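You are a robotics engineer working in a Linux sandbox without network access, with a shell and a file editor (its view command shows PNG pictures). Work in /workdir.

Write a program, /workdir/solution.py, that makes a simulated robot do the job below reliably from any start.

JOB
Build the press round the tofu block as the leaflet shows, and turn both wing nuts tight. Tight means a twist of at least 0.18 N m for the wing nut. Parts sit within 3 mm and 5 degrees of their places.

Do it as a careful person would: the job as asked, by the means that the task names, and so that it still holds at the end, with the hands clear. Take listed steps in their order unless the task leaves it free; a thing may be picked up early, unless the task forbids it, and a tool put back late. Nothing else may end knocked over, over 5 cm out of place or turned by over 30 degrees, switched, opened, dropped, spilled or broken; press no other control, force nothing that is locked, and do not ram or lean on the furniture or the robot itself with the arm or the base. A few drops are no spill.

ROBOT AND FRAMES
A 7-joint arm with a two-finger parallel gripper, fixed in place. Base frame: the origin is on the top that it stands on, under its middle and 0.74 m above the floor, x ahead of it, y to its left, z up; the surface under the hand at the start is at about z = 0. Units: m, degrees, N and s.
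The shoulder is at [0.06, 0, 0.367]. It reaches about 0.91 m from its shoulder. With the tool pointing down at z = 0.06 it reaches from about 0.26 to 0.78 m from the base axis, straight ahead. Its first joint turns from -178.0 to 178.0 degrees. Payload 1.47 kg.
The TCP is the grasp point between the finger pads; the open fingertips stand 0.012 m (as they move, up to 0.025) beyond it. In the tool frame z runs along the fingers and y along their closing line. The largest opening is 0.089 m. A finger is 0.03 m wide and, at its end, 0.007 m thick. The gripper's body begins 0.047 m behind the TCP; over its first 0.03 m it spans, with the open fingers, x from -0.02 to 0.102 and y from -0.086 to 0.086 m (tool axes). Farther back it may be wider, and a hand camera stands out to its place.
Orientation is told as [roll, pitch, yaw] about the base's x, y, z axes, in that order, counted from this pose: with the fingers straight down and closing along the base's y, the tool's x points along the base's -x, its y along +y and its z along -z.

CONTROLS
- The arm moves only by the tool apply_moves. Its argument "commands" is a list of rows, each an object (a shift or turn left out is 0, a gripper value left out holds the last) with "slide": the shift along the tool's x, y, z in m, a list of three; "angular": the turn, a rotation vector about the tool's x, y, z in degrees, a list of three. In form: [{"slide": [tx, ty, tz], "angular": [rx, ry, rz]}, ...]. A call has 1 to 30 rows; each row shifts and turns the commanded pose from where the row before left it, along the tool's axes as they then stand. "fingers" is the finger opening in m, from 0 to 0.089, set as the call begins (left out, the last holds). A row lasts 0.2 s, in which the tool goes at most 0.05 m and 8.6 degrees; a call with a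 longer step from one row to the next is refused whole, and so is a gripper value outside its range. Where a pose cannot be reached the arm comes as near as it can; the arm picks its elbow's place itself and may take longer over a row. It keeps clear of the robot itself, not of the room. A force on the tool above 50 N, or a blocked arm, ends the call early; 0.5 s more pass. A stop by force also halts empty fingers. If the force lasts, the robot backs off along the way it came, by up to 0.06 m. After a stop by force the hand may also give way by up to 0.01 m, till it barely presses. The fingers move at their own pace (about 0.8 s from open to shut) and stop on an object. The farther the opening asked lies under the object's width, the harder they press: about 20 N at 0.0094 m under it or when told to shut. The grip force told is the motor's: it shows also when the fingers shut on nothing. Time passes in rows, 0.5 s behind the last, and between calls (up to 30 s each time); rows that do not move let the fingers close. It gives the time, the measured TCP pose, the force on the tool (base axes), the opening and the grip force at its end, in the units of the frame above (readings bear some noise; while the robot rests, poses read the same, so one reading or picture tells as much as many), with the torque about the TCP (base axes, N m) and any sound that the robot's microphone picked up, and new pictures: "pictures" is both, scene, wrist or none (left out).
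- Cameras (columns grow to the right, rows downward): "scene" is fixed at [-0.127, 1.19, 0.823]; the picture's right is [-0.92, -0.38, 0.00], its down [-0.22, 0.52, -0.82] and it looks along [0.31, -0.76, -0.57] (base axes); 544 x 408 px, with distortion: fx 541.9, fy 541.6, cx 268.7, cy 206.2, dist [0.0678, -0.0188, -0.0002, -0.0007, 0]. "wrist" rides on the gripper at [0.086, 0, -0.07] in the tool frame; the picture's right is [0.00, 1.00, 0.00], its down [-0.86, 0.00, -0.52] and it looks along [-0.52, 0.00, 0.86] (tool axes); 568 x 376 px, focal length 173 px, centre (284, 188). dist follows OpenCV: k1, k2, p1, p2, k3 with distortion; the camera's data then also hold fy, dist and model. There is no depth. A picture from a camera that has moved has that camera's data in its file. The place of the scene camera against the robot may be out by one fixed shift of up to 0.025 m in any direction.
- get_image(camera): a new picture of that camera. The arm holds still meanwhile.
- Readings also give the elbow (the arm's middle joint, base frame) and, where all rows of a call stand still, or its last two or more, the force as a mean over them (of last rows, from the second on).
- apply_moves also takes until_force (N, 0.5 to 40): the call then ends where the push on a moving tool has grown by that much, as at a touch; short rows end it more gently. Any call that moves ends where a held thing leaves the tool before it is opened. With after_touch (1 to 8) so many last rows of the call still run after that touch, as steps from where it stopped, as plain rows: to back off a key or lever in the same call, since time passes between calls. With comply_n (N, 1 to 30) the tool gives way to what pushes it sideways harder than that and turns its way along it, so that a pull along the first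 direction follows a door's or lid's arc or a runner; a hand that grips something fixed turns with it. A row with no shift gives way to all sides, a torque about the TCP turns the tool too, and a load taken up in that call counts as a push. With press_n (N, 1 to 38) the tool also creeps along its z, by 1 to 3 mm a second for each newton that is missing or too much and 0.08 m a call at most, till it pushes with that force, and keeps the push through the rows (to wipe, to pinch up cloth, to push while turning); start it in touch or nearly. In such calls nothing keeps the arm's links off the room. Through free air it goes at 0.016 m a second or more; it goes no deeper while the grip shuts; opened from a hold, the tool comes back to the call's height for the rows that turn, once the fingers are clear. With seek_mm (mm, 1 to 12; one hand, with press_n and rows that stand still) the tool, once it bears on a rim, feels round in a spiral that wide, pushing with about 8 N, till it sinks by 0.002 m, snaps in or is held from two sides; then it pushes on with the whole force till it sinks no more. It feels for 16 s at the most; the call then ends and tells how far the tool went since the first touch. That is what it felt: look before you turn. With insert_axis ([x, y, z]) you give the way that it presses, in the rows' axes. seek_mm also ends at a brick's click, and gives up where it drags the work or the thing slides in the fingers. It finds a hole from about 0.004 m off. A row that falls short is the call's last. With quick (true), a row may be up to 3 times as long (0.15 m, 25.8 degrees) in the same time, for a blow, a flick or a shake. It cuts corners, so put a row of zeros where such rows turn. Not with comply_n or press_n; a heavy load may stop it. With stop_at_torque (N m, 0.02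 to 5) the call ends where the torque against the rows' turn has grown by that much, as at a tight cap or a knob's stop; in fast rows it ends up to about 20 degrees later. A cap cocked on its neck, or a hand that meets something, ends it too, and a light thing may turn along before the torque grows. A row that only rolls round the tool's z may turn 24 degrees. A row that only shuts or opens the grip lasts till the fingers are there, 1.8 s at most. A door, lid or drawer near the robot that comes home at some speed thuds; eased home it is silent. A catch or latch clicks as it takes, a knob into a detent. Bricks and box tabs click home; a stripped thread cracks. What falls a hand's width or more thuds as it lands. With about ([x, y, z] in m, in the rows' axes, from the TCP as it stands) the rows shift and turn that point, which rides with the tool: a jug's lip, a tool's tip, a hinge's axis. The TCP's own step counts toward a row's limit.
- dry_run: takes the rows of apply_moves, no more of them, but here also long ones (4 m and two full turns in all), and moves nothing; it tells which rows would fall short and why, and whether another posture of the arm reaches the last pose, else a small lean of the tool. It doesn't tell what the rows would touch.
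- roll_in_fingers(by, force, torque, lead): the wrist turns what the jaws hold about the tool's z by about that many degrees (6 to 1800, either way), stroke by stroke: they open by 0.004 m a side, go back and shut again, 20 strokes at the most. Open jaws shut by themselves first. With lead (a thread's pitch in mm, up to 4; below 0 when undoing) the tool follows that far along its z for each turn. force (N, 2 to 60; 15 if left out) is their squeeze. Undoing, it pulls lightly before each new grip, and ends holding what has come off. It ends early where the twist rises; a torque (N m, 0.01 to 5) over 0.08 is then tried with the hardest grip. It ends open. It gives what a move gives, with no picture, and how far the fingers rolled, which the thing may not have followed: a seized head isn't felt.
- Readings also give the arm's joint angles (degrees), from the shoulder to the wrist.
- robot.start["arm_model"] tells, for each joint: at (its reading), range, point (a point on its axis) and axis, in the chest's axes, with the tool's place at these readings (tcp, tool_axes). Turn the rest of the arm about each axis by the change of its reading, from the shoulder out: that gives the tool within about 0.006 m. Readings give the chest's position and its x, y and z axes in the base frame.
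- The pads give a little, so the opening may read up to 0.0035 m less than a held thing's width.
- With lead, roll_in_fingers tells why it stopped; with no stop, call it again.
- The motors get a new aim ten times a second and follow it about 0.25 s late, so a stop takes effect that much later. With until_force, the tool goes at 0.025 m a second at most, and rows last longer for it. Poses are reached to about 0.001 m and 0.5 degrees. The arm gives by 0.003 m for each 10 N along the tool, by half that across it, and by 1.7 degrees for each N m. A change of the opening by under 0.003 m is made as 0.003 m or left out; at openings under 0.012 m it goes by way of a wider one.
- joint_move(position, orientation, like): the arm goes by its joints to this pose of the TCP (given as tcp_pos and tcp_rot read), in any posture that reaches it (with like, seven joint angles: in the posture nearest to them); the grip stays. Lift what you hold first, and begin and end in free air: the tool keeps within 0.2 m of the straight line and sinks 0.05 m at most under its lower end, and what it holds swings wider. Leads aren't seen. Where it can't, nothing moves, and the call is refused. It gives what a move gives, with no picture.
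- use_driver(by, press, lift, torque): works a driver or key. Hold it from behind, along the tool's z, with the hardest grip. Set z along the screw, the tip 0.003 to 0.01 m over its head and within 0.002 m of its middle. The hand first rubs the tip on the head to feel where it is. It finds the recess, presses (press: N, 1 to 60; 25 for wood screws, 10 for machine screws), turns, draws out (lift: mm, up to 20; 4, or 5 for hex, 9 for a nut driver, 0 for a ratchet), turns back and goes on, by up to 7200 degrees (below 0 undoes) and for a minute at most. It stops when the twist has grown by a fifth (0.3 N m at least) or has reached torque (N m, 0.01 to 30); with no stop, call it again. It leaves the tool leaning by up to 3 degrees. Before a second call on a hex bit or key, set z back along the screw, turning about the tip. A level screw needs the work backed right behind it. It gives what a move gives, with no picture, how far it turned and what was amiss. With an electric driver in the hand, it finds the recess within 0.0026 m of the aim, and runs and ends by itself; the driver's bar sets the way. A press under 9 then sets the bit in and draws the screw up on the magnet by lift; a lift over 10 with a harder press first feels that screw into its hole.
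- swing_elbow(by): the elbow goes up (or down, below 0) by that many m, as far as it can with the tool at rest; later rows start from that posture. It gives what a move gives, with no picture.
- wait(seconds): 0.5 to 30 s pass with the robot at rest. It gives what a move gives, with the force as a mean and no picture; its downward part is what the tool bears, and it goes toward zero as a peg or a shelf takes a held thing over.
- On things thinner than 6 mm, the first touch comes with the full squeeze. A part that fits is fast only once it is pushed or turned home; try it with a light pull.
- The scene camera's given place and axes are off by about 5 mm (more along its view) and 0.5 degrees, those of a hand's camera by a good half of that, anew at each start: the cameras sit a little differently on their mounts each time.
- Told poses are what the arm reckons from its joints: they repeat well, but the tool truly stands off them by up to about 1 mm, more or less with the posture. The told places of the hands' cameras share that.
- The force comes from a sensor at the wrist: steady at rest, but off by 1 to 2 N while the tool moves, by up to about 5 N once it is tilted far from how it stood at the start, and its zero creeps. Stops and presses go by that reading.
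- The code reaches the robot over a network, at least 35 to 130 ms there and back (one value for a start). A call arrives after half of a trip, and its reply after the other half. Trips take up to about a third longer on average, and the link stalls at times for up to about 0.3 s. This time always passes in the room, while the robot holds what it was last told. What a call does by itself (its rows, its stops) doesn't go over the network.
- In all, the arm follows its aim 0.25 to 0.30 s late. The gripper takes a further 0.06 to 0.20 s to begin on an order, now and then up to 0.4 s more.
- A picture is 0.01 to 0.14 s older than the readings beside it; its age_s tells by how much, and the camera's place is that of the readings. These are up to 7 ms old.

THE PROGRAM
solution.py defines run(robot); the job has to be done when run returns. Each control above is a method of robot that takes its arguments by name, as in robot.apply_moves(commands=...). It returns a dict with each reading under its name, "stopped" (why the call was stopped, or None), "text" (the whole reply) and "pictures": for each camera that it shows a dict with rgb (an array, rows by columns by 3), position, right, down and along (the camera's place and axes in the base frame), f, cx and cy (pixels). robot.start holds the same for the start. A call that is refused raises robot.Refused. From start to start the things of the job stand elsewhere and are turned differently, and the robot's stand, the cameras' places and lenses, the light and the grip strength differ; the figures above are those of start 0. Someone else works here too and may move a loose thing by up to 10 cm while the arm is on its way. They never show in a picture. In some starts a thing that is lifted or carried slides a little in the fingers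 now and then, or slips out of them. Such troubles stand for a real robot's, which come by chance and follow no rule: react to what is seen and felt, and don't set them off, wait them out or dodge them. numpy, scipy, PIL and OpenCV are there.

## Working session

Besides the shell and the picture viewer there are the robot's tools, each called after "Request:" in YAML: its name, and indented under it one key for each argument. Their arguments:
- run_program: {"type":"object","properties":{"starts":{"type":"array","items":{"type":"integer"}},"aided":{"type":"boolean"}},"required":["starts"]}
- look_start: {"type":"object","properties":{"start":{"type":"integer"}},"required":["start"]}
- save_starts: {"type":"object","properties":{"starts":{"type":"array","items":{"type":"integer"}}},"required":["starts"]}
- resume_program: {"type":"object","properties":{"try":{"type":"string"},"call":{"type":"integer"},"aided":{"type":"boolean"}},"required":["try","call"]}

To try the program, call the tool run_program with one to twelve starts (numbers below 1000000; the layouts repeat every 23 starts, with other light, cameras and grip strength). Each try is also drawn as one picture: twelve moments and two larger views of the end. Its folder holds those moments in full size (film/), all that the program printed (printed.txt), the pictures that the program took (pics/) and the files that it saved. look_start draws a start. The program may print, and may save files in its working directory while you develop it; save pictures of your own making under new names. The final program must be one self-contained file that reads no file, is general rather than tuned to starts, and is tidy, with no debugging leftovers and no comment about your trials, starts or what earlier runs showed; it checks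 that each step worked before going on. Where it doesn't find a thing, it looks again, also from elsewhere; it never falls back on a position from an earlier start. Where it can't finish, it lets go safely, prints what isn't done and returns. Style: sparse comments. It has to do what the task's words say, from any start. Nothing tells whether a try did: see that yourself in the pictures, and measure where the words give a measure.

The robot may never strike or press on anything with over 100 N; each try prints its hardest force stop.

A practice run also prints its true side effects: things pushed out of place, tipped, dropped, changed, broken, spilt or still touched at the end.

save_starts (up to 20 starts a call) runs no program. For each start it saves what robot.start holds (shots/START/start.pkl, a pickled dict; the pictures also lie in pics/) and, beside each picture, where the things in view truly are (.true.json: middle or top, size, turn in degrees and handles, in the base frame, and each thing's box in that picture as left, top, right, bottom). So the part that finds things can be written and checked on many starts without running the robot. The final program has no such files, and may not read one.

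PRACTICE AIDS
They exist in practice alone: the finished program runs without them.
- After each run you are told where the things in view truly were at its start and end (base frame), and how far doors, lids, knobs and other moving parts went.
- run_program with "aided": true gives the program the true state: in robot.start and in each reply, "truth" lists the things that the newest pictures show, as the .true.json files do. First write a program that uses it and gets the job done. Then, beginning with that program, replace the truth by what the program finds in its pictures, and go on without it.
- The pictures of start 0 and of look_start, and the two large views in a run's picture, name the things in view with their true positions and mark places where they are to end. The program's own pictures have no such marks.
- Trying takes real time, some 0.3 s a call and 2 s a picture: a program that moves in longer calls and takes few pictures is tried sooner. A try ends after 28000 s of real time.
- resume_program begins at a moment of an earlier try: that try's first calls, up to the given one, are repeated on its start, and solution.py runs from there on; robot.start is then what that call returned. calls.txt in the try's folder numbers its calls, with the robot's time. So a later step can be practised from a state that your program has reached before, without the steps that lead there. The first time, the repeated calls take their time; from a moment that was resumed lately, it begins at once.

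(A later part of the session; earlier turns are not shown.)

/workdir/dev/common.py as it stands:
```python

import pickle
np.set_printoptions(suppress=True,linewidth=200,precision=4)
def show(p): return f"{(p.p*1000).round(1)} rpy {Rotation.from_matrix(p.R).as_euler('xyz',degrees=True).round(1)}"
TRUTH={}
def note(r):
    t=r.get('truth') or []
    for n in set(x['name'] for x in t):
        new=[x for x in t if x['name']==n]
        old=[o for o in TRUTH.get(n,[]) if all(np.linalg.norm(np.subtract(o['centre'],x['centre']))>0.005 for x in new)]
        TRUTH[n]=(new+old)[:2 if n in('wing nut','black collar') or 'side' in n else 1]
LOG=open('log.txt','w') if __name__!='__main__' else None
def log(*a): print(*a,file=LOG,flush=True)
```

```bash
cd /workdir; ls; wc -l src/*; cat mk.sh; cat src/a_geom.py src/b_parts.py
```

```text
dev
mk.sh
pics
runs
shots
solution.py
src
start0
tmp
  158 src/a_geom.py
  152 src/b_parts.py
  179 src/c_fit.py
   83 src/c_gind.py
  198 src/d_arm.py
  135 src/e_bench.py
  239 src/f_plan.py
  180 src/g_eyes.py
  324 src/h_build.py
 1648 total
#!/bin/bash
cd /workdir; if [ $# -eq 0 ]; then cat src/*.py > solution.py; else cat src/*.py dev/common.py "$@" > solution.py; fi; python3 -c "exec(open('solution.py').read())"
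"""Builds the tofu press in the leaflet's order and tightens both wing nuts."""
import contextlib
import functools
import itertools

import cv2
import numpy as np
from scipy.spatial import ConvexHull
from scipy.spatial.distance import cdist
from scipy.spatial.transform import Rotation

MM = 0.001
X, Y, Z = np.eye(3)


# ---------------------------------------------------------------- geometry

def first(pair):
    return pair[0]


def second(pair):
    return pair[1]


def unit(v):
    return v / np.maximum(np.linalg.norm(v, axis=-1, keepdims=True), 1e-12)


def wrap(degrees):
    return (degrees + 180) % 360 - 180


def heading(v):
    return np.degrees(np.arctan2(v[1], v[0]))


def turn(axis, degrees):
    return cv2.Rodrigues(unit(np.asarray(axis, float)) * np.radians(degrees))[0]


def angle_between(a, b):
    return np.degrees(np.arccos(np.clip(unit(a) @ unit(b), -1, 1)))


def swing(a, b):
    """The shortest rotation that takes direction a to direction b."""
    return turn(np.cross(a, b) + 1e-9 * np.cross(a, [1, 2, 3]), angle_between(a, b))


class Pose:
    def __init__(self, p=(0, 0, 0), R=np.eye(3)):
        self.p, self.R = np.array(p, float), np.array(R, float)

    def __matmul__(self, other):
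        return Pose(self.p + self.R @ other.p, self.R @ other.R)

    def __call__(self, points):
        return np.asarray(points) @ self.R.T + self.p

    def inv(self):
        return Pose(-self.R.T @ self.p, self.R.T)

    def shifted(self, by):
        return Pose(self.p + by, self.R)

    def at_height(self, z):
        return Pose([self.p[0], self.p[1], z], self.R)

    def turned(self, R, about):
        return Pose(about + R @ (self.p - about), R @ self.R)

    def distance(self, other):
        return np.linalg.norm(self.p - other.p)

    def angle(self, other):
        return np.degrees(np.arccos(np.clip((np.sum(self.R * other.R) - 1) / 2, -1, 1)))

    x = property(lambda self: self.R[:, 0])
    y = property(lambda self: self.R[:, 1])
    z = property(lambda self: self.R[:, 2])
    tilt = property(lambda self: angle_between(self.z, Z))


def box(x, y, z):
    """Corners of a box. Each extent, in mm, is a (low, high) pair or a half width."""
    return np.array(list(itertools.product(*[(-e, e) if np.isscalar(e) else e for e in (x, y, z)]))) * MM


def circle(x, radius, z, corners=32):
    a = np.linspace(0, 2 * np.pi, corners + 1)
    return np.stack([x + radius * np.cos(a), radius * np.sin(a), z + 0 * a], 1) * MM


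def cylinder(x, radius, low, high):
    return np.vstack([circle(x, radius, low)[1:], circle(x, radius, high)[1:]])


def rectangle(x, y, z):
    return box(x, y, (z,))[[0, 1, 3, 2, 0]]


def along(a, b, spacing):
    """Cuts a line into equal stretches. Returns their middles and the vector of one."""
    n = max(1, round(np.linalg.norm(b - a) / spacing))
    return a + (b - a) * ((np.arange(n) + 0.5) / n)[:, None], (b - a) / n


STEP, BRIGHT_LINE, DARK_LINE = 0, 1, -1


class Solid:
    """A union of convex pieces, with points along its edges and along the lines drawn on it."""

    def __init__(self, pieces, lines=(), spacing=2.5 * MM):
        hulls = [ConvexHull(piece) for piece in pieces]
        self.pieces = pieces
        self.corners = np.vstack(pieces)
        self.low, self.high = self.corners.min(0), self.corners.max(0)
        self.planes = [np.unique(hull.equations.round(6) + 0.0, axis=0) for hull in hulls]
        rows = [row for hull in hulls for row in self._edge_rows(hull, spacing)]
        for line, kind in lines:
            for a, b in zip(line, line[1:]):
                points, stretch = along(a, b, spacing)
                rows += [(p, stretch, Z, Z, False, kind) for p in points]
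        self.points, self.stretches, self.left, self.right, self.smooth, self.kind = map(np.array, zip(*rows))

    def _edge_rows(self, hull, spacing):
        for i, neighbours in enumerate(hull.neighbors):
            for k, j in enumerate(neighbours):
                left, right = hull.equations[i, :3], hull.equations[j, :3]
                if j < i or left @ right > 0.9999:
                    continue
                a, b = hull.points[np.delete(hull.simplices[i], k)]
                (points, stretch), smooth = along(a, b, spacing), left @ right > 0.9
                beyond = [left + right] if smooth else [left - 0.1 * right, right - 0.1 * left]
                free = np.all([self.distance(points + 0.2 * MM * unit(v)) > 0 for v in beyond], axis=0)
                yield from ((p, stretch, left, right, smooth, STEP) for p in points[free])

    def distance(self, points):
        """A lower bound of each point's distance from the solid; negative inside."""
        return np.min([(points @ e[:, :3].T + e[:, 3]).max(1) for e in self.planes], axis=0)

    def hides(self, points, eye):
        hidden = np.zeros(len(points), bool)
        for e in self.planes:
            near, far = points @ e[:, :3].T + e[:, 3] + 0.03 * MM, e[:, :3] @ eye + e[:, 3]
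            t = near / np.where(near == far, 1e-12, near - far)
            enter = np.where(near > 0, np.where(far > 0, 2, t), 0).max(1)
            leave = np.where((near <= 0) & (far > 0), t, 1).min(1)
            hidden |= enter < leave
        return hidden

    def edges_seen_from(self, eye):
        sight = eye - self.points
        left, right = (sight * self.left).sum(1) > 0, (sight * self.right).sum(1) > 0
        index = np.flatnonzero(~self.smooth | (left != right))
        return index[~self.hides(self.points[index], eye)]


# ---------------------------------------------------------------- the kit (mm)
# The base's origin lies on the table under its middle; the other parts' origins are their middles.

BASE_TOP, GROOVE_Y, NOTCH_X, STUD_X, STUD_TOP = 28, 36, 52, 98, 140
SIGNS = (-1, 1)


def span(sign, a, b):
    return sign * a, sign * b


def wing(sign):
    outline = [(7, 2), (18, 9), (21, 21.5), (13.5, 22), (7, 11.5)]
    return np.array([(sign * x, y, z - 11) for x, z in outline for y in (-1.5, 1.5)]) * MM


def bores(places, radius, heights):
    return [(circle(x, radius, z, 14), STEP) for x in places for z in heights]


BASE_PRINT = ([(rectangle(43.9, 28, BASE_TOP), BRIGHT_LINE)]
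              + [(box((x,), 19, (BASE_TOP,)), DARK_LINE) for x in 13.3 * np.arange(-2.5, 3)])
UPRIGHT, ON_SIDE, UPSIDE_DOWN = np.eye(3), turn(X, 90), turn(X, 180)
TUMBLES = [(turn(Y, pitch) @ turn(X, roll), 360) for pitch in (0, -22, 22, -50, 50, -90, 90)
           for roll in np.linspace(0, 180, 1 + round(6 * np.cos(np.radians(pitch))))]


class Kind(Solid):
    """A solid with its colour (log red/green, log green/blue, log green), that colour's spread,
    and the ways it can rest: each an orientation and the turn after which it looks the same."""

    def __init__(self, name, pieces, colour, spread, rests, lines=(), spacing=2.5):
        super().__init__(pieces, lines, spacing * MM)
        self.name, self.colour, self.spread, self.rests = name, colour, spread, rests
        self.radius = np.linalg.norm(self.corners, axis=1).max()

    def surface(self):
        return np.vstack([skin(piece, min(self.radius / 15, 2.5 * MM)) for piece in self.pieces])

    def twins(self):
        """The turns about its own axis after which it looks the same."""
        return [turn(Z, yaw) for yaw in range(0, 360, self.rests[0][1])]

    def likeness(self, colours):
        return np.exp(-(((colours - self.colour) / self.spread) ** 2).sum(-1) / 2)

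    def resting(self, pose, level):
        return pose.shifted(Z * (level - pose(self.corners)[:, 2].min()))

    def levelled(self, pose):
        """The nearest pose in which it rests on level ground."""
        up = max((pose.R @ twin @ rest[2] for rest, _ in self.rests for twin in self.twins), key=lambda up: up[2])
        return pose.turned(swing(up, Z), pose.p)


BASE = Kind("base", [box(120, 80, (0, BASE_TOP))] + [cylinder(s * STUD_X, 7, BASE_TOP, 104) for s in SIGNS]
            + [cylinder(s * STUD_X, 3.7, 104, STUD_TOP - 0.3) for s in SIGNS],
            (0.15, 0.11, 4.55), (0.08, 0.07, 0.3), [(UPRIGHT, 180)],
            BASE_PRINT + [(rectangle(75.5, span(s, 30.5, 41.5), BASE_TOP), STEP) for s in SIGNS], 4)
TOFU = Kind("tofu", [box(43.6, 27.6, 17.7)], (0.04, 0.13, 5.5), (0.08, 0.09, 0.4), [(UPRIGHT, 180), (ON_SIDE, 180)])
LONG_SIDE = Kind("long side", [box(75, 5, (-31, 4)), box(46.5, 5, (4, 31))]
                 + [box(span(s, 57.5, 75), 5, (4, 31)) for s in SIGNS],
                 (0.26, 0.39, 4.9), (0.09, 0.1, 0.55), [(UPRIGHT, 180), (ON_SIDE, 360)])
SHORT_SIDE = Kind("short side", [box(55, 5, (0, 27)), box(30.5, 5, (-27, 0))]
                  + [box(span(s, 41.5, 55), 5, (-27, 0)) for s in SIGNS],
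                  (0.46, 0.27, 4.55), (0.1, 0.11, 0.55), [(UPRIGHT, 180), (ON_SIDE, 360)])
LID = Kind("lid", [box(46, 30, (-20, -8)), box(27.3, 12.7, (-8, 19.7))],
           (0.26, 0.37, 4.9), (0.09, 0.1, 0.55), [(UPRIGHT, 180)])
BAR = Kind("bar", [box(118, 15, 8)], (0.2, 0.15, 4.45), (0.09, 0.08, 0.3), [(UPRIGHT, 180), (ON_SIDE, 180)],
           bores((-STUD_X, STUD_X), 4.6, (-8, 8)), 3)
COLLAR = Kind("collar", [cylinder(0, 12, -6, 6)], (0.0, 0.01, 4.3), (0.07, 0.07, 0.35),
              [(UPRIGHT, 1), (ON_SIDE, 180)], bores((0,), 4.3, (-6, 6)))
NUT = Kind("wing nut", [cylinder(0, 9, -11, 2)] + [wing(s) for s in SIGNS], (0.02, 0.04, 5.2), (0.07, 0.07, 0.55),
           [(UPRIGHT, 180)] + [(ON_SIDE @ turn(Z, roll), 360) for roll in (-21, 0, 21)] + [(turn(X, 127), 360)],
           bores((0,), 4, (-11, 2)), 1.8)
RACK, BOARD = (Kind("board", [box(159.5, 159.5, (0, 10))], colour, (0.08, 0.08, 0.6), [(UPRIGHT, 90)], spacing=8)
               for colour in [(-0.16, 0.2, 4.95), (-0.22, 0.03, 4.85)])
REVERSIBLE = TOFU, BAR, COLLAR
RACK_SLOTS = list(zip([LONG_SIDE, LONG_SIDE, SHORT_SIDE, SHORT_SIDE], [(20, y, 10) for y in (-115, -40, 35, 110)]))
HOLDERS = Solid([box(kind.high[0] / MM + 5, 10, (0, 12)) + np.array(at) * MM for kind, at in RACK_SLOTS], spacing=0.1)
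LEAFLET = Kind("leaflet", [np.vstack([box(210, 97, (0,)), box(210, (85, 97), (265,))])],
               (0.04, 0.06, 5.55), (0.1, 0.1, 0.25), [(UPRIGHT, 360)], spacing=10)
ROBOT_STAND = Solid([box(141, (-134, 219), (75, 100)), box((-23, 143), 36, (100, 430)), box((-5, 125), 80, (100, 430)),
                     box((-135, -75), (140, 200), (100, 900))], spacing=0.1)


def right_way_up(kind, pose):
    return pose @ Pose(R=UPSIDE_DOWN) if kind in REVERSIBLE and pose.z[2] < 0 else pose


def nearest_twin(kind, pose, like):
    return min((pose @ Pose(R=twin) for twin in kind.twins), key=like.angle)


def seat(x, y, z, yaw=0):
    return Pose(np.array([x, y, z]) * MM, turn(Z, yaw))


# The parts' places on the base, in the leaflet's order.
SEATS = {TOFU: [seat(0, 0, 46)],
         LONG_SIDE: [seat(0, s * GROOVE_Y, 51) for s in SIGNS],
         SHORT_SIDE: [seat(s * NOTCH_X, 0, 55, 90) for s in SIGNS],
         LID: [seat(0, 0, 84)],
         BAR: [seat(0, 0, 112)],
         COLLAR: [seat(s * STUD_X, 0, 126) for s in SIGNS],
         NUT: [seat(s * STUD_X, 0, 143) for s in SIGNS]}


# ---------------------------------------------------------------- the hand (mm, tool frame)

def fingertip(opening):
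    """How far the fingers reach beyond the TCP, in m."""
    return np.sqrt(0.055 ** 2 - (opening / 2 - 0.009) ** 2) - 0.030


def finger_pieces(opening):
    y, z = opening / 2 / MM, fingertip(opening) / MM
    knuckle = np.arctan2(z + 30, y - 9) - np.radians(29)
    outlines = [(15, [(y, z), (y + 7, z), (y + 7, z - 44), (y, z - 44)]),
                (10, [(y + 7, z - 10), (y + 13, z - 14), (y + 18, z - 46), (y + 4, z - 46)]),
                (15, [(y + 4, z - 42), (y + 11, z - 39), (y + 18, z - 44), (27, -80), (13, -72)]),
                (10, [(y + 15, z - 41), (y + 32, z - 57), (y + 26, z - 68), (y + 4, z - 53)]),
                (9, [(y + 30, z - 55), (35 + 57 * np.cos(knuckle), -91 + 57 * np.sin(knuckle)), (40, -98),
                     (y + 20, z - 65)])]
    return [np.array([(x, sign * a, b) for a, b in outline for x in (-half, half)]) * MM
            for half, outline in outlines for sign in SIGNS]


def skin(piece, spacing):
    """Points all over a convex piece."""
    points = []
    for corners in piece[ConvexHull(piece).simplices]:
        n = int(np.ptp(corners, axis=0).max() / spacing * 1.5) + 1
        points += [np.array([i, j, n - i - j]) @ corners / n for i in range(n + 1) for j in range(n + 1 - i)]
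    points = np.array(points)
    return np.vstack([piece, points[np.unique((points / spacing).round(), axis=0, return_index=True)[1]]])


HOUSING = np.vstack([skin(np.vstack([box(29, 30, (-47,)), box(33, 53, (-72,)), box(41, 55, (-160,))]), 10 * MM),
                     skin(box((-63, -36), 20, (-128, -82)), 10 * MM),
                     skin(box((72, 112), 17, (-108, -63)), 8 * MM),
                     skin(box((35, 100), 15, (-135, -92)), 12 * MM),
                     skin(cylinder(0, 52, -340, -160)[::4], 25 * MM)])


@functools.cache
def finger_skin(opening_mm):
    return np.vstack([skin(piece, 5 * MM) for piece in finger_pieces(opening_mm * MM)])
```

```bash
cd /workdir; cat src/c_fit.py src/c_gind.py
```

```text
# ---------------------------------------------------------------- pictures and edge fitting

def silhouette(shape, outlines):
    mask = np.zeros(shape, np.uint8)
    for outline in outlines:
        cv2.fillConvexPoly(mask, cv2.convexHull((np.clip(outline, -9999, 9999) * 8).astype(np.int32)), 1, shift=3)
    return mask


class View:
    """A wrist picture with the pose of the camera that took it."""

    def __init__(self, picture, camera, tool, opening):
        self.rgb, self.camera, self.tool, self.opening = picture["rgb"], camera, tool, opening
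        self.focal, self.middle = picture["f"], np.array([picture["cx"], picture["cy"]]) - 0.5
        self.tone = cv2.GaussianBlur(self.rgb.astype(np.float32) + 25, (0, 0), 0.6)
        self.colours = np.log(self.tone) @ np.float32([[1, 0, 0], [-1, 1, 1], [0, -1, 0]])
        hand = [self.project(tool(piece)) for piece in finger_pieces(opening) + [box(30, 50, (-80, -50))]]
        self.clear = 1 - cv2.dilate(silhouette(self.rgb.shape[:2], hand), np.ones((5, 5)))

    def project(self, points):
        local = (np.asarray(points) - self.camera.p) @ self.camera.R
        return self.middle + self.focal * local[..., :2] / np.maximum(local[..., 2:], 1e-4)

    def cast(self, points, z):
        """Where the lines of sight through the points meet a level."""
        eye = self.camera.p
        return eye + (points - eye) * (eye[2] - z) / np.maximum(eye[2] - points[:, 2:], 0.01)

    def covered(self, things):
        """A mask of the pixels that the things take up."""
        return silhouette(self.clear.shape, [self.project(pose(piece)) for kind, pose in things for piece in kind.pieces
                                             if self.camera.inv()(pose(piece))[:, 2].min() > 0])

    def shows(self, pixels, border=3):
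        size = np.array(self.clear.shape[::-1])
        inside = np.all((pixels >= border) & (pixels <= size - 1 - border), axis=-1)
        at = np.clip(pixels, 0, size - 1).round().astype(int)
        return inside & (self.clear[at[..., 1], at[..., 0]] > 0)


def sample(image, pixels):
    pixels = np.clip(pixels, -9, 9999).astype(np.float32)
    return cv2.remap(image, pixels[..., 0], pixels[..., 1], cv2.INTER_LINEAR, borderMode=cv2.BORDER_REPLICATE)


class Edges:
    """The edge points of a posed solid that a view shows, and the picture's edges next to them."""

    def __init__(self, view, solid, pose, others, reach):
        index = solid.edges_seen_from(pose.inv()(view.camera.p))
        points = pose(solid.points[index])
        keep = view.shows(view.project(points))
        for other, place in others:
            keep[keep] = ~other.hides(place.inv()(points[keep]), place.inv()(view.camera.p))
        self.view, self.index, self.points = view, index[keep], points[keep]
        self.pixels = view.project(self.points)
        run = view.project(self.points + solid.stretches[self.index] @ pose.R.T / 2) - self.pixels
        self.length = np.minimum(np.linalg.norm(run, axis=1), 1.5)
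        self.normals = unit(run)[:, ::-1] * [1, -1]
        self.offset = self.strength = np.zeros(len(run))
        if len(run):
            self._search(unit(run), solid.kind[self.index], reach)

    def _search(self, run, kind, reach):
        steps = np.arange(-2 * reach - 4, 2 * reach + 5) / 2
        line = self.pixels[:, None] + steps[:, None] * self.normals[:, None]
        tone = sum(sample(self.view.tone, line + k * run[:, None]) for k in (-1, 0, 1))
        tone /= np.sqrt(tone.mean(1, keepdims=True) * tone.min(1, keepdims=True))
        step = np.sqrt(((tone[:, 4:-2] - tone[:, 2:-4]) ** 2).mean(2))
        ridge = (tone[:, 3:-3] - (tone[:, 6:] + tone[:, :-6]) / 2).mean(2)
        response = np.where(kind[:, None] == STEP, step, np.maximum(ridge * kind[:, None], 0))
        before, at, after, steps = response[:, :-2], response[:, 1:-1], response[:, 2:], steps[4:-4]
        peaks = at * ((at >= before) & (at > after))
        best = np.arange(len(at)), (np.minimum(peaks, 0.08) * np.exp(-(steps / reach) ** 2)).argmax(1)
        bend = np.maximum(2 * at[best] - before[best] - after[best], 1e-9)
        self.offset = steps[best[1]] + np.clip((after[best] - before[best]) / bend / 4, -0.25, 0.25)
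        self.strength = np.clip((peaks[best] - 0.012) / 0.04, 0, 1)

    def slopes(self):
        """How many pixels each point moves across its edge for a metre along each axis."""
        camera = self.view.camera
        local = (self.points - camera.p) @ camera.R
        back = -(self.normals * local[:, :2]).sum(1, keepdims=True) / local[:, 2:]
        return np.hstack([self.normals, back]) * self.view.focal / local[:, 2:] @ camera.R.T

    def agreement(self, within=0.8):
        return self.strength * np.exp(-(self.offset / within) ** 2)


def robust_step(jacobian, offsets, weights, stiffness, pull, scale):
    step = np.zeros(len(pull))
    for _ in range(4):
        w = weights / (1 + ((offsets - jacobian @ step) / scale) ** 2) ** 2
        step = np.linalg.solve(jacobian.T * w @ jacobian + stiffness, jacobian.T * w @ offsets - stiffness @ pull)
    return step


def nudged(pose, step):
    return Pose(pose.p + step[:3], cv2.Rodrigues(step[3:6])[0] @ pose.R)


FREE = (20, 20, 20, 30, 30, 30)
FLAT = (20, 20, 0.1, 0.01, 0.01, 30)
PROPPED = (20, 20, 6, 10, 10, 30)


def fit(solid, pose, views, others=(), slack=FREE, reaches=(6, 4, 3, 2, 2), axes=np.eye(3)):
    """Moves a solid onto the pictures' edges. slack is its freedom along and about the axes (mm, degrees).

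    Returns the pose and the share of its edges that the pictures bear out."""
    frame = np.kron(np.eye(2), axes)
    stiffness = frame @ np.diag((np.array(slack) * np.repeat([MM, np.pi / 180], 3)) ** -2.0) @ frame.T
    moved, score = np.zeros(6), 0.0
    for reach in reaches if views else ():
        found = [Edges(view, solid, pose, others, reach) for view in views]
        points, slopes, offsets, length, strength, agreement = (
            np.concatenate(c) for c in zip(*[(e.points, e.slopes(), e.offset, e.length, e.strength, e.agreement())
                                             for e in found]))
        if len(points) < 12:
            return pose, 0.0
        step = robust_step(np.hstack([slopes, np.cross(points - pose.p, slopes)]), offsets, length * strength,
                           stiffness, moved, reach / 2)
        pose, moved, score = nudged(pose, step), moved + step, agreement @ length / length.sum()
    return pose, score


def calibrate(base, views, reaches=(8, 6, 4, 4, 3, 3, 2, 2, 2, 2)):
    """Fits the base and the camera's seat on its mount together. Returns both, and the fit's score."""
    slack = np.array([*FLAT, 5, 5, 8, 0.7, 0.7, 0.7]) * np.tile(np.repeat([MM, np.pi / 180], 3), 2)
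    cameras, seat, moved, score = [view.camera for view in views], Pose(), np.zeros(12), 0.0
    for reach in reaches:
        rows = []
        for view, camera in zip(views, cameras):
            eye = view.camera = camera @ seat
            e = Edges(view, BASE, base, (), reach)
            slopes = e.slopes()
            jacobian = [slopes, np.cross(e.points - base.p, slopes),
                        -slopes @ eye.R, -np.cross(e.points - eye.p, slopes) @ eye.R]
            rows.append((np.hstack(jacobian), e.offset, e.length, e.strength, e.agreement()))
        jacobian, offsets, length, strength, agreement = map(np.concatenate, zip(*rows))
        step = robust_step(jacobian, offsets, length * strength, np.diag(slack ** -2.0), moved, reach / 2)
        base, seat, moved = nudged(base, step), nudged(seat, step[6:]), moved + step
        score = agreement @ length / length.sum()
    for view, camera in zip(views, cameras):
        view.camera = camera
    return base, seat, score


def best_fit(solid, starts, views, *settings, **options):
    """The fit from the first of several poses, unless one from another is clearly better."""
    fits = [fit(solid, start, views, *settings, **options) for start in starts]
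    best = max(fits, key=second)
    return best if best[1] > fits[0][1] + 0.04 else fits[0]


def way_out(tool):
    """The steepest direction in which the pads slide off a part."""
    return unit(Z - tool.y * tool.y[2])


def fit_in_hand(kind, pose, view):
    """Fits a held part, which can slide down and swivel between the pads."""
    tool, up = view.tool, way_out(view.tool)
    across, slack = np.cross(tool.y, up), (3, 0.5, 2, 0.5, 3, 0.5)
    slides = [0 * up, -5 * up, -10 * up] + [sign * 7 * across for sign in SIGNS if kind is BAR]
    if kind is not NUT:
        faces = [np.cross(np.cross(pose.z, tool.y), pose.z), pose.z] if kind is COLLAR else pose.R.T
        face = max(faces, key=lambda axis: abs(axis @ tool.y))
        pose = pose.turned(swing(face * np.sign(face @ tool.y), tool.y), tool.p)
        pose, slack = pose.shifted(tool.y * (tool.y @ (tool.p - pose.p))), (3, 0.5, 1, 0.3, 1, 0.5)
    if kind is LONG_SIDE and abs(pose.y @ tool.y) > 0.9:
        slack = 1, 0.5, 1, 0.2, 0.2, 0.5
    if kind is SHORT_SIDE and abs(pose.y @ tool.y) > 0.9:
        slack, slides = (0.5, 0.5, 1, 0.2, 0.2, 0.5), slides[:1]
    starts = [pose.shifted(slide * MM) for slide in slides]
    return best_fit(kind, starts, [view], slack=slack, axes=np.stack([across, tool.y, up], 1))


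# ---------------------------------------------------------------- finding things

def level_grid(spot, z, cell, half):
    ticks = np.arange(-half, half + 1) * cell
    return np.stack(np.broadcast_arrays(spot[0] + ticks, spot[1] + ticks[:, None], z), -1)


def views_of(spot, views, count=3, spread=0.03):
    """The views that show a spot best."""
    around = spot + spread * np.array([0 * X, X, -X, Y, -Y])
    worth = [view.shows(view.project(around)).mean() ** 2 / np.linalg.norm(view.camera.p - spot) for view in views]
    return [views[i] for i in np.argsort(worth)[::-1][:count] if worth[i] > 0.4]


def apart(found, distance, angle=360):
    """The scored poses that aren't like a better one, best first."""
    kept = []
    for score, pose in sorted(found, key=lambda item: -item[0]):
        if all(pose.distance(other) > distance or pose.angle(other) > angle for other in kept):
            kept.append(pose)
            yield score, pose


def base_sightings(view, cell=2.5 * MM):
    """Where a view shows the base's white outline between its two dark grooves."""
    pattern = np.zeros((281, 281), np.float32)
    for tone, x, y in (0.8, 45, 29), (0, 43, 27), (-1, 75, (31, 41)), (-1, 75, (-41, -31)):
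        pattern[silhouette(pattern.shape, [box(x, y, (0,))[:, :2] * 4 / cell + 140]) > 0] = tone
    grid = level_grid(view.tool.p, BASE_TOP * MM, cell, 150)
    tone = sample(view.colours[..., 2], view.project(grid))
    detail = (tone - cv2.GaussianBlur(tone, (0, 0), 3)) * view.shows(view.project(grid))
    for yaw in range(0, 180, 3):
        turned = cv2.warpAffine(pattern, cv2.getRotationMatrix2D((140, 140), -yaw, 1), pattern.shape)
        turned = cv2.GaussianBlur(turned, (0, 0), 3)[::4, ::4]
        match = cv2.matchTemplate(detail, turned - cv2.GaussianBlur(turned, (0, 0), 3), cv2.TM_CCORR)
        _, best, _, at = cv2.minMaxLoc(match / np.sqrt(cv2.blur(detail ** 2, (61, 61)) + 1e-3)[35:-35, 35:-35])
        yield best, Pose(grid[at[1] + 35, at[0] + 35], turn(Z, yaw)).at_height(0)


def sightings(kind, rests, views, spot, radius, ignored=()):
    """For each way a thing could rest near a spot, the place where its outline best encloses its colour."""
    sizes = np.sort(kind.high - kind.low)
    cell = np.clip(np.sqrt(sizes[1] * sizes[2]) / 20, 1.8 * MM, 8 * MM)
    half, play = int(1.25 * kind.radius / cell) + 4, int(radius / cell) + 1
    level = spot[2] + 0.01
    grid = level_grid(spot, level, cell, half + play)
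    pixels = [view.project(grid) for view in views]
    seen = np.float32([view.shows(at, 0) for view, at in zip(views, pixels)])
    maps = np.float32([kind.likeness(sample(view.colours, at)) * (1 - sample(view.covered(ignored), at))
                       for view, at in zip(views, pixels)])
    maps *= seen / np.maximum(seen.sum(0), 1)
    if not views or cv2.blur(maps.sum(0), (5, 5))[half:-half, half:-half].max() < 0.15:
        return
    for rest, period in rests:
        height = spot[2] - (kind.corners @ rest[2]).min()
        for yaw in np.arange(0, period, 15 if kind.radius < 0.06 else 7.5):
            pose, contrast = Pose([*spot[:2], height], turn(Z, yaw) @ rest), 0
            for view, alike in zip(views, maps):
                shadows = [view.cast(pose(piece), level) for piece in kind.pieces]
                inside = silhouette((2 * half + 1,) * 2, [(s - spot)[:, :2] / cell + half for s in shadows])
                rim = inside - cv2.erode(inside, np.ones((9, 9)))
                ring = cv2.dilate(inside, np.ones((7, 7))) - inside
                kernel = np.float32(rim / max(rim.sum(), 1) - ring / max(ring.sum(), 1))
                contrast = contrast + cv2.matchTemplate(alike, kernel, cv2.TM_CCORR)
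            _, best, _, at = cv2.minMaxLoc(contrast)
            yield best, pose.shifted(np.array([at[0] - play, at[1] - play, 0]) * cell)


def colour_contrast(kind, pose, views, ignored):
    """How much more a posed thing has its colour than its surroundings do."""
    within, around = [], []
    for view in views:
        inside = view.covered([(kind, pose)])
        ring = cv2.dilate(inside, np.ones((7, 7))) & ~inside & ~view.covered(ignored)
        within += list(kind.likeness(view.colours[inside & view.clear > 0]))
        around += list(kind.likeness(view.colours[ring & view.clear > 0]))
    return np.mean(within) - np.mean(around) if within and around else 0.0


def lookalikes(kind, things):
    return [thing for thing in things if thing.kind in SEATS and kind.likeness(np.array(thing.kind.colour)) > 0.1]
```

```bash
cd /workdir; cat src/d_arm.py src/e_bench.py
```

```text
# ---------------------------------------------------------------- the arm

SHOULDER = np.array([0.06, 0.0, 0.367])
UPPER_ARM, FOREARM, WRIST = (0.293, 0.0525), (0.3425, 0.0775), (0.2468, 0.076)  # length and offset
TOOL_DOWN = np.diag([-1.0, 1.0, -1.0])
WIDE_OPEN = 0.089


class Failed(Exception):
    """A step didn't work."""


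class Lost(Failed):
    """A part isn't where it was thought to be."""


def pointing_down(p, camera_side):
    """The tool at p, fingers down, with its camera toward the given heading."""
    return Pose(p, turn(Z, camera_side + 180) @ TOOL_DOWN)


def around_shoulder(azimuth, radius, z):
    return SHOULDER * [1, 1, 0] + turn(Z, azimuth) @ [radius, 0, z]


def reach_of(p):
    return np.linalg.norm((p - SHOULDER)[:2])


def dot(a, b):
    return (a * b).sum(-1, keepdims=True)


def tool_at(joints):
    links = [0 * X, 0 * X, 0 * X, (UPPER_ARM[1], 0, UPPER_ARM[0]), (-FOREARM[1], 0, FOREARM[0]), 0 * X,
             (-WRIST[1], 0, WRIST[0])]
    pose = Pose(SHOULDER)
    for link, axis, angle in zip(links, itertools.cycle((Z, Y)), joints):
        pose = pose @ Pose(link, turn(axis, angle))
    return pose @ Pose(R=turn(Z, 180))


def postures(tool):
    """The elbow-up joint angles that reach a tool pose, and each one's loads: 0 at ease, 1 at a limit."""
    def angle(a, b, axis):
        return np.arctan2(dot(np.cross(a, b), axis), dot(a, b))

    def link_axis(link, length, offset):
        return unit(link * length + np.cross(elbow_axis, link) * offset)

    roll, branch = (column.reshape(-1, 1) for column in np.meshgrid(np.radians(np.arange(-168, 169, 2)), SIGNS))
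    offset, hinge = tool.x * np.cos(roll) - tool.y * np.sin(roll), -tool.y * np.cos(roll) - tool.x * np.sin(roll)
    wrist = tool.p - SHOULDER - WRIST[0] * tool.z - WRIST[1] * offset
    upper, fore, span = np.hypot(*UPPER_ARM), np.hypot(*FOREARM), np.sqrt(dot(wrist, wrist))

    # The elbow lies on a circle round the line to the wrist, where the forearm is square to the wrist's hinge.
    line, along_line = wrist / span, (upper ** 2 - fore ** 2 + span ** 2) / (2 * span)
    radius, across = np.sqrt(np.abs(upper ** 2 - along_line ** 2)), unit(hinge - line * dot(hinge, line))
    slant = np.arctan2(radius, span - along_line) + np.arctan2(FOREARM[1], FOREARM[0])
    aside = dot(hinge, line) / np.maximum(dot(hinge, across), 1e-9) / np.tan(slant)
    outward = across * aside + np.cross(line, across) * branch * np.sqrt(np.abs(1 - aside ** 2))
    elbow = line * along_line + outward * radius

    elbow_axis = unit(np.cross(elbow, wrist))
    upper_axis, fore_axis = link_axis(elbow, UPPER_ARM[0], -UPPER_ARM[1]), link_axis(wrist - elbow, *FOREARM)
    side = unit(np.cross(Z, upper_axis))
    side *= np.where(dot(side, elbow_axis) < 0, -1, 1)
    joints = np.degrees(np.hstack([angle(Y, side, Z), angle(Z, upper_axis, side), angle(side, elbow_axis, upper_axis),
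                                   angle(upper_axis, fore_axis, elbow_axis) % (2 * np.pi),
                                   angle(elbow_axis, hinge, fore_axis), angle(fore_axis, tool.z, hinge), roll]))
    loads = np.hstack([(joints - [0, 0, 0, 104.5, 0, 42, 0]) / [172, 112, 120, 64, 170, 125, 170],
                       np.sqrt(np.abs(elbow_axis[:, 2:]) / 0.7)])
    elbow_up = dot(elbow_axis, np.cross(Z, wrist))[:, 0] > 0
    usable = elbow_up & (np.abs(np.hstack([aside, along_line / upper, loads[:, :7]])) < 1).all(1)
    return joints[usable], np.abs(loads[usable])


def posture(tool):
    """The easiest joint angles for a tool pose, and their greatest load."""
    joints, loads = postures(tool)
    if not len(joints):
        return None, np.inf
    easiest = (loads ** 8).sum(1).argmin()
    return joints[easiest], loads[easiest].max()


def posture_for(path, now, inertia):
    """The joint angles from which the tool can best go along a path. inertia favours those near the present ones."""
    costs, after = np.zeros(1), None
    for tool in path[::-1]:
        joints, loads = postures(tool)
        if not len(joints):
            raise Failed("a pose is out of reach")
        onward = 0 if after is None else (costs + cdist(joints, after, "sqeuclidean") / 150).min(1)
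        costs, after = onward + (loads ** 8).sum(1) + loads[:, 2] ** 2 + loads[:, -1] ** 4, joints
    change = inertia * (((after - now) / 180) ** 2).sum(1) + 0.5 * (after[:, 5] * now[5] < 0)
    return after[np.argmin(costs / len(path) + change)]


def joint_routes(start, goal):
    """Ways between two postures, as lists of postures: the straight one, then ones that draw the arm in."""
    def drawn_in(share, shoulder):
        q = start + (goal - start) * share
        plumb = np.degrees(np.arctan(np.tan(np.radians(30 - shoulder)) * np.cos(np.radians(q[4]))))
        return np.array([q[0], shoulder, q[2], 150, q[4], plumb, q[6]])

    stations = [(0.5,), (0, 1), (0, 0.5, 1), (0, 0.25, 0.5, 0.75, 1)]
    return [[start, goal]] + [[start, *(drawn_in(share, shoulder) for share in shares), goal]
                              for shares in stations for shoulder in (-10, -22, -35)]


def between(a, b, share):
    return Pose(a.p + (b.p - a.p) * share, a.R @ cv2.Rodrigues(cv2.Rodrigues(a.R.T @ b.R)[0] * share)[0])


def steps(a, b, stride=0.045, twist=8.0):
    n = int(max(a.distance(b) / stride, a.angle(b) / twist)) + 1
    return [between(a, b, (i + 1) / n) for i in range(n)]


class Arm:
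    """The robot's controls in the base frame. aim is the commanded pose, pose the measured one."""

    def __init__(self, robot):
        self.robot = robot
        self._read(robot.start)
        self.aim = self.pose

    def _read(self, reply):
        self.reply = reply
        turned = Rotation.from_euler("xyz", reply["tcp_rot"], degrees=True).as_matrix()
        self.pose = Pose(reply["tcp_pos"], turned @ TOOL_DOWN)
        self.joints, self.opening = np.array(reply["joint angles"]), reply["gripper_width"]
        self.force, self.torque = np.array(reply["ft_force"]), np.array(reply["ft_torque"])
        self.squeeze, self.stopped = reply["gripper_force"], reply["stopped"]

    def _rows(self, path):
        """The rows for a path, rounded as the robot does it, and the pose at which they end."""
        rows, end = [], self.aim
        for pose in path:
            move = end.inv() @ pose
            slide, angular = move.p.round(4), Rotation.from_matrix(move.R).as_rotvec(degrees=True).round(1)
            rows.append({"slide": slide.tolist(), "angular": angular.tolist()})
            end = end @ Pose(slide, turn(angular, np.linalg.norm(angular)))
        return rows, end

    def follow(self, path, **options):
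        """Runs through the poses, one row each. Tells whether the tool got to the last."""
        for part in (path[i:i + 30] for i in range(0, len(path), 30)):
            rows, end = self._rows(part)
            self._read(self.robot.apply_moves(commands=rows, **options))
            if self.stopped or self.pose.distance(end) > 5 * MM or self.pose.angle(end) > 3:
                passed = [self.pose]
                if "row's line" in str(self.stopped):
                    passed = [p for a, b in zip([self.aim] + part, part) for p in steps(a, b, 0.2 * MM, 0.2)]
                self.aim = min(passed, key=lambda p: p.distance(self.pose) + MM * p.angle(self.pose))
                return False
            self.aim = end
        return True

    def line(self, goal, stride=0.045, **options):
        return self.follow(steps(self.aim, goal, stride), **options)

    def move(self, goal, stride=0.045, **options):
        if not self.line(goal, stride, **options):
            raise Failed(f"the hand didn't get there ({self.stopped or 'out of reach'})")

    def shift(self, by, stride=0.045, **options):
        return self.line(self.aim.shifted(by), stride, **options)

    def rest(self, rows=2, **options):
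        self.follow([self.aim] * rows, **options)

    def press_down(self, force, **options):
        self.rest(press_n=force, insert_axis=(-self.aim.R[2]).tolist(), **options)
        self.aim = self.pose

    def grip(self, opening):
        self.rest(1, fingers=float(np.clip(opening, 0, WIDE_OPEN)))

    def swing_to(self, joints, splits=3):
        """Goes straight to a posture by the joints, in shorter legs where the robot refuses a long one.

        Tells whether the robot found a way."""
        goal = tool_at(joints)
        angles = Rotation.from_matrix(goal.R @ TOOL_DOWN).as_euler("xyz", degrees=True)
        try:
            self._read(self.robot.joint_move(position=goal.p.tolist(), orientation=angles.tolist(),
                                             like=joints.tolist()))
        except self.robot.Refused:
            return splits > 0 and all(self.swing_to(q, splits - 1) for q in ((self.joints + joints) / 2, joints))
        self.aim = goal
        if self.stopped or self.pose.distance(goal) > 5 * MM:
            self.aim = self.pose
            raise Failed(f"the arm stopped on its way ({self.stopped})")
        return True


# ---------------------------------------------------------------- what lies where

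SURE = 0.3


class Thing:
    def __init__(self, kind, pose):
        self.kind, self.pose = kind, pose

    def __iter__(self):
        return iter((self.kind, self.pose))

    top = property(lambda self: self.pose(self.kind.corners)[:, 2].max())


class Bench:
    def __init__(self, base):
        self.base = Thing(BASE, base)
        self.boards, self.fixtures, self.loose, self.seated = [], [Thing(ROBOT_STAND, Pose())], [], []

    def things(self, but=None):
        return [t for t in [self.base] + self.fixtures + self.loose + self.seated if t is not but]

    def floor(self, points):
        """The height of the table, board or base plate under the points."""
        level = np.zeros(np.shape(points)[:-1])
        for kind, pose in self.boards + [self.base]:
            size = kind.pieces[0].max(0)
            level = np.where(np.all(np.abs(pose.inv()(points))[..., :2] < size[:2], axis=-1), size[2], level)
        return level

    def move_base(self, pose):
        for thing in self.seated:
            thing.pose = pose @ self.base.pose.inv() @ thing.pose
        self.base.pose = pose

    def find_surroundings(self, views):
        def best(kind, found):
            return max((fit(kind, pose, views_of(pose.p, views, 4, 0.15), slack=FLAT, reaches=(12, 9, 6, 4, 3, 2))
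                        for _, pose in itertools.islice(apart(found, 0.03, 5), 25)),
                       key=lambda result: result[1], default=(None, 0))

        middle = self.base.pose.p
        for kind in RACK, BOARD:
            pose, score = best(kind, sightings(kind, kind.rests, views, middle, 0.5))
            self.boards += [Thing(kind, pose)] * int(score > SURE)
        facing = [(middle + turn(Z, yaw) @ (0.3 * Y), [(turn(Z, yaw), 1)]) for yaw in range(0, 360, 6)]
        pose, score = best(LEAFLET, [s for spot, rests in facing
                                     for s in sightings(LEAFLET, rests, views_of(spot, views, 4, 0.15), spot, 0.1)])
        self.fixtures += [Thing(LEAFLET, pose)] * int(score > SURE)

    def read_rack(self, rack, views):
        """Finds which way round the rack lies, and the sides that stand in its holders."""
        ways = []
        for pose in (rack @ Pose(R=turn(Z, yaw)) for yaw in range(0, 360, 90)):
            holders = Thing(HOLDERS, pose)
            sides = [Thing(kind, kind.resting(pose @ seat(*at), at[2] * MM)) for kind, at in RACK_SLOTS]
            fits = [self.settle(*side, views_of(side.pose.p, views), [holders] + [s for s in sides if s is not side])
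                    for side in sides]
            seen = [Thing(side.kind, place) for side, (score, place) in zip(sides, fits) if score > SURE]
            ways.append((sum(score for score, _ in fits), holders, seen))
        _, holders, seen = max(ways, key=lambda way: way[0])
        self.fixtures.append(holders)
        self.loose += seen

    def settle(self, kind, pose, views, others):
        """Fits a loose thing to the pictures, lying flat or propped up. Returns how sure that is, and the pose."""
        def nearest_other(points):
            return min(other.distance(place.inv()(points)).min() for other, place in others)

        levels = sorted(set(self.floor(pose(kind.corners * 1.15))) | {float(self.floor(pose.p))},
                        key=lambda level: level != self.floor(pose.p))
        slack = (20, 20, 1, 8, 8, 30) if kind is NUT and pose.tilt > 45 else FLAT
        pose = right_way_up(kind, pose)
        flat = kind.levelled(pose)
        found, score = best_fit(kind, [kind.resting(flat, level) for level in levels], views, others, slack)
        if len(levels) > 1 or nearest_other(pose(kind.surface[::5])) < 0.01 or pose.angle(flat) > 20:
            propped, better = best_fit(kind, [pose, found], views, others, PROPPED, (6, 6, 4, 3, 2, 2))
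            points = propped(kind.surface[::5])
            height = (points[:, 2] - self.floor(points)).min()
            if better > score + 0.05 and height > -0.012 and min(height, nearest_other(points)) < 6 * MM:
                found, score, slack = propped, better, PROPPED
        for axis in (found.x, unit(np.cross(Z, found.x))) if kind.radius > 0.05 else ():
            starts = [found.shifted(step * MM * axis) for step in (0, -7, 7)]
            found, score = best_fit(kind, starts, views, others, slack, (4, 3, 2, 2))
        contrast = colour_contrast(kind, found, views, lookalikes(kind, others))
        return score * np.sqrt(np.clip(contrast / 0.45, 0, 1)), right_way_up(kind, found)

    def candidates(self, kind, rests, views, spots, radius, but=None, tries=8):
        """Scored poses for things of a kind near the spots, best first."""
        others = self.things(but)

        def vacant(pose):
            return all(other.distance(place.inv()(pose.p[None]))[0] > 2 * MM for other, place in others)

        found = [sighting for spot in spots for sighting in
                 sightings(kind, rests, views_of(spot, views), spot, radius, lookalikes(kind, others))]
        likely = itertools.islice((pose for _, pose in apart(found, kind.radius / 2, 25) if vacant(pose)), tries)
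        fitted = [self.settle(kind, pose, views_of(pose.p, views), others) for pose in likely]
        return list(apart([item for item in fitted if item[0] > SURE and vacant(item[1])], 0.8 * kind.radius))

    def free_seats(self, kind):
        taken = [self.base.pose.inv() @ thing.pose for thing in self.seated if thing.kind is kind]
        return [seat for seat in SEATS[kind] if all(seat.distance(other) > 0.02 for other in taken)]

    def missing(self, kind):
        return len(SEATS[kind]) - sum(thing.kind is kind for thing in self.loose + self.seated)

    def on_floor(self, points):
        return np.column_stack([points[:, :2], self.floor(points)])

    def search(self, views, spots, sure):
        for kind in filter(self.missing, SEATS):
            found = self.candidates(kind, kind.rests, views, self.on_floor(spots), 0.06, tries=14 * self.missing(kind))
            self.loose += [Thing(kind, pose) for score, pose in found[:self.missing(kind)] if score > sure]

    def rummage(self, kind, views, spot, radius, but=None):
        """Scored poses for things of a kind that may lie any way up near a spot, or on top of the press."""
        spots = self.on_floor(level_grid(spot, 0, radius * 0.6, int(radius > 0.06)).reshape(-1, 3))
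        found = self.candidates(kind, kind.rests, views, spots, min(radius, 0.06), but, 14)
        levels = [0.005]
        if self.base.pose.distance(Pose(spot * [1, 1, 0])) < radius + 0.12:
            levels += [BASE_TOP * MM, *{round(thing.top / 0.02) * 0.02 for thing in self.seated}]
        for level in levels:
            found += self.candidates(kind, TUMBLES, views, [np.append(spot[:2], level)], radius, but, 14)
        return list(apart(found, 0.8 * kind.radius))

    def take_stock(self, views):
        """Looks for the parts that aren't accounted for: on the boards first, then farther round them."""
        grid = level_grid(self.base.pose.p, 0, 0.12, 7).reshape(-1, 3)
        distance = np.min([np.linalg.norm(grid - pose.p, axis=1) for _, pose in self.boards + [self.base]], axis=0)
        self.search(views, grid[distance < 0.22], 0.5)
        self.search(views, grid[distance < 0.4], 0.4)
```

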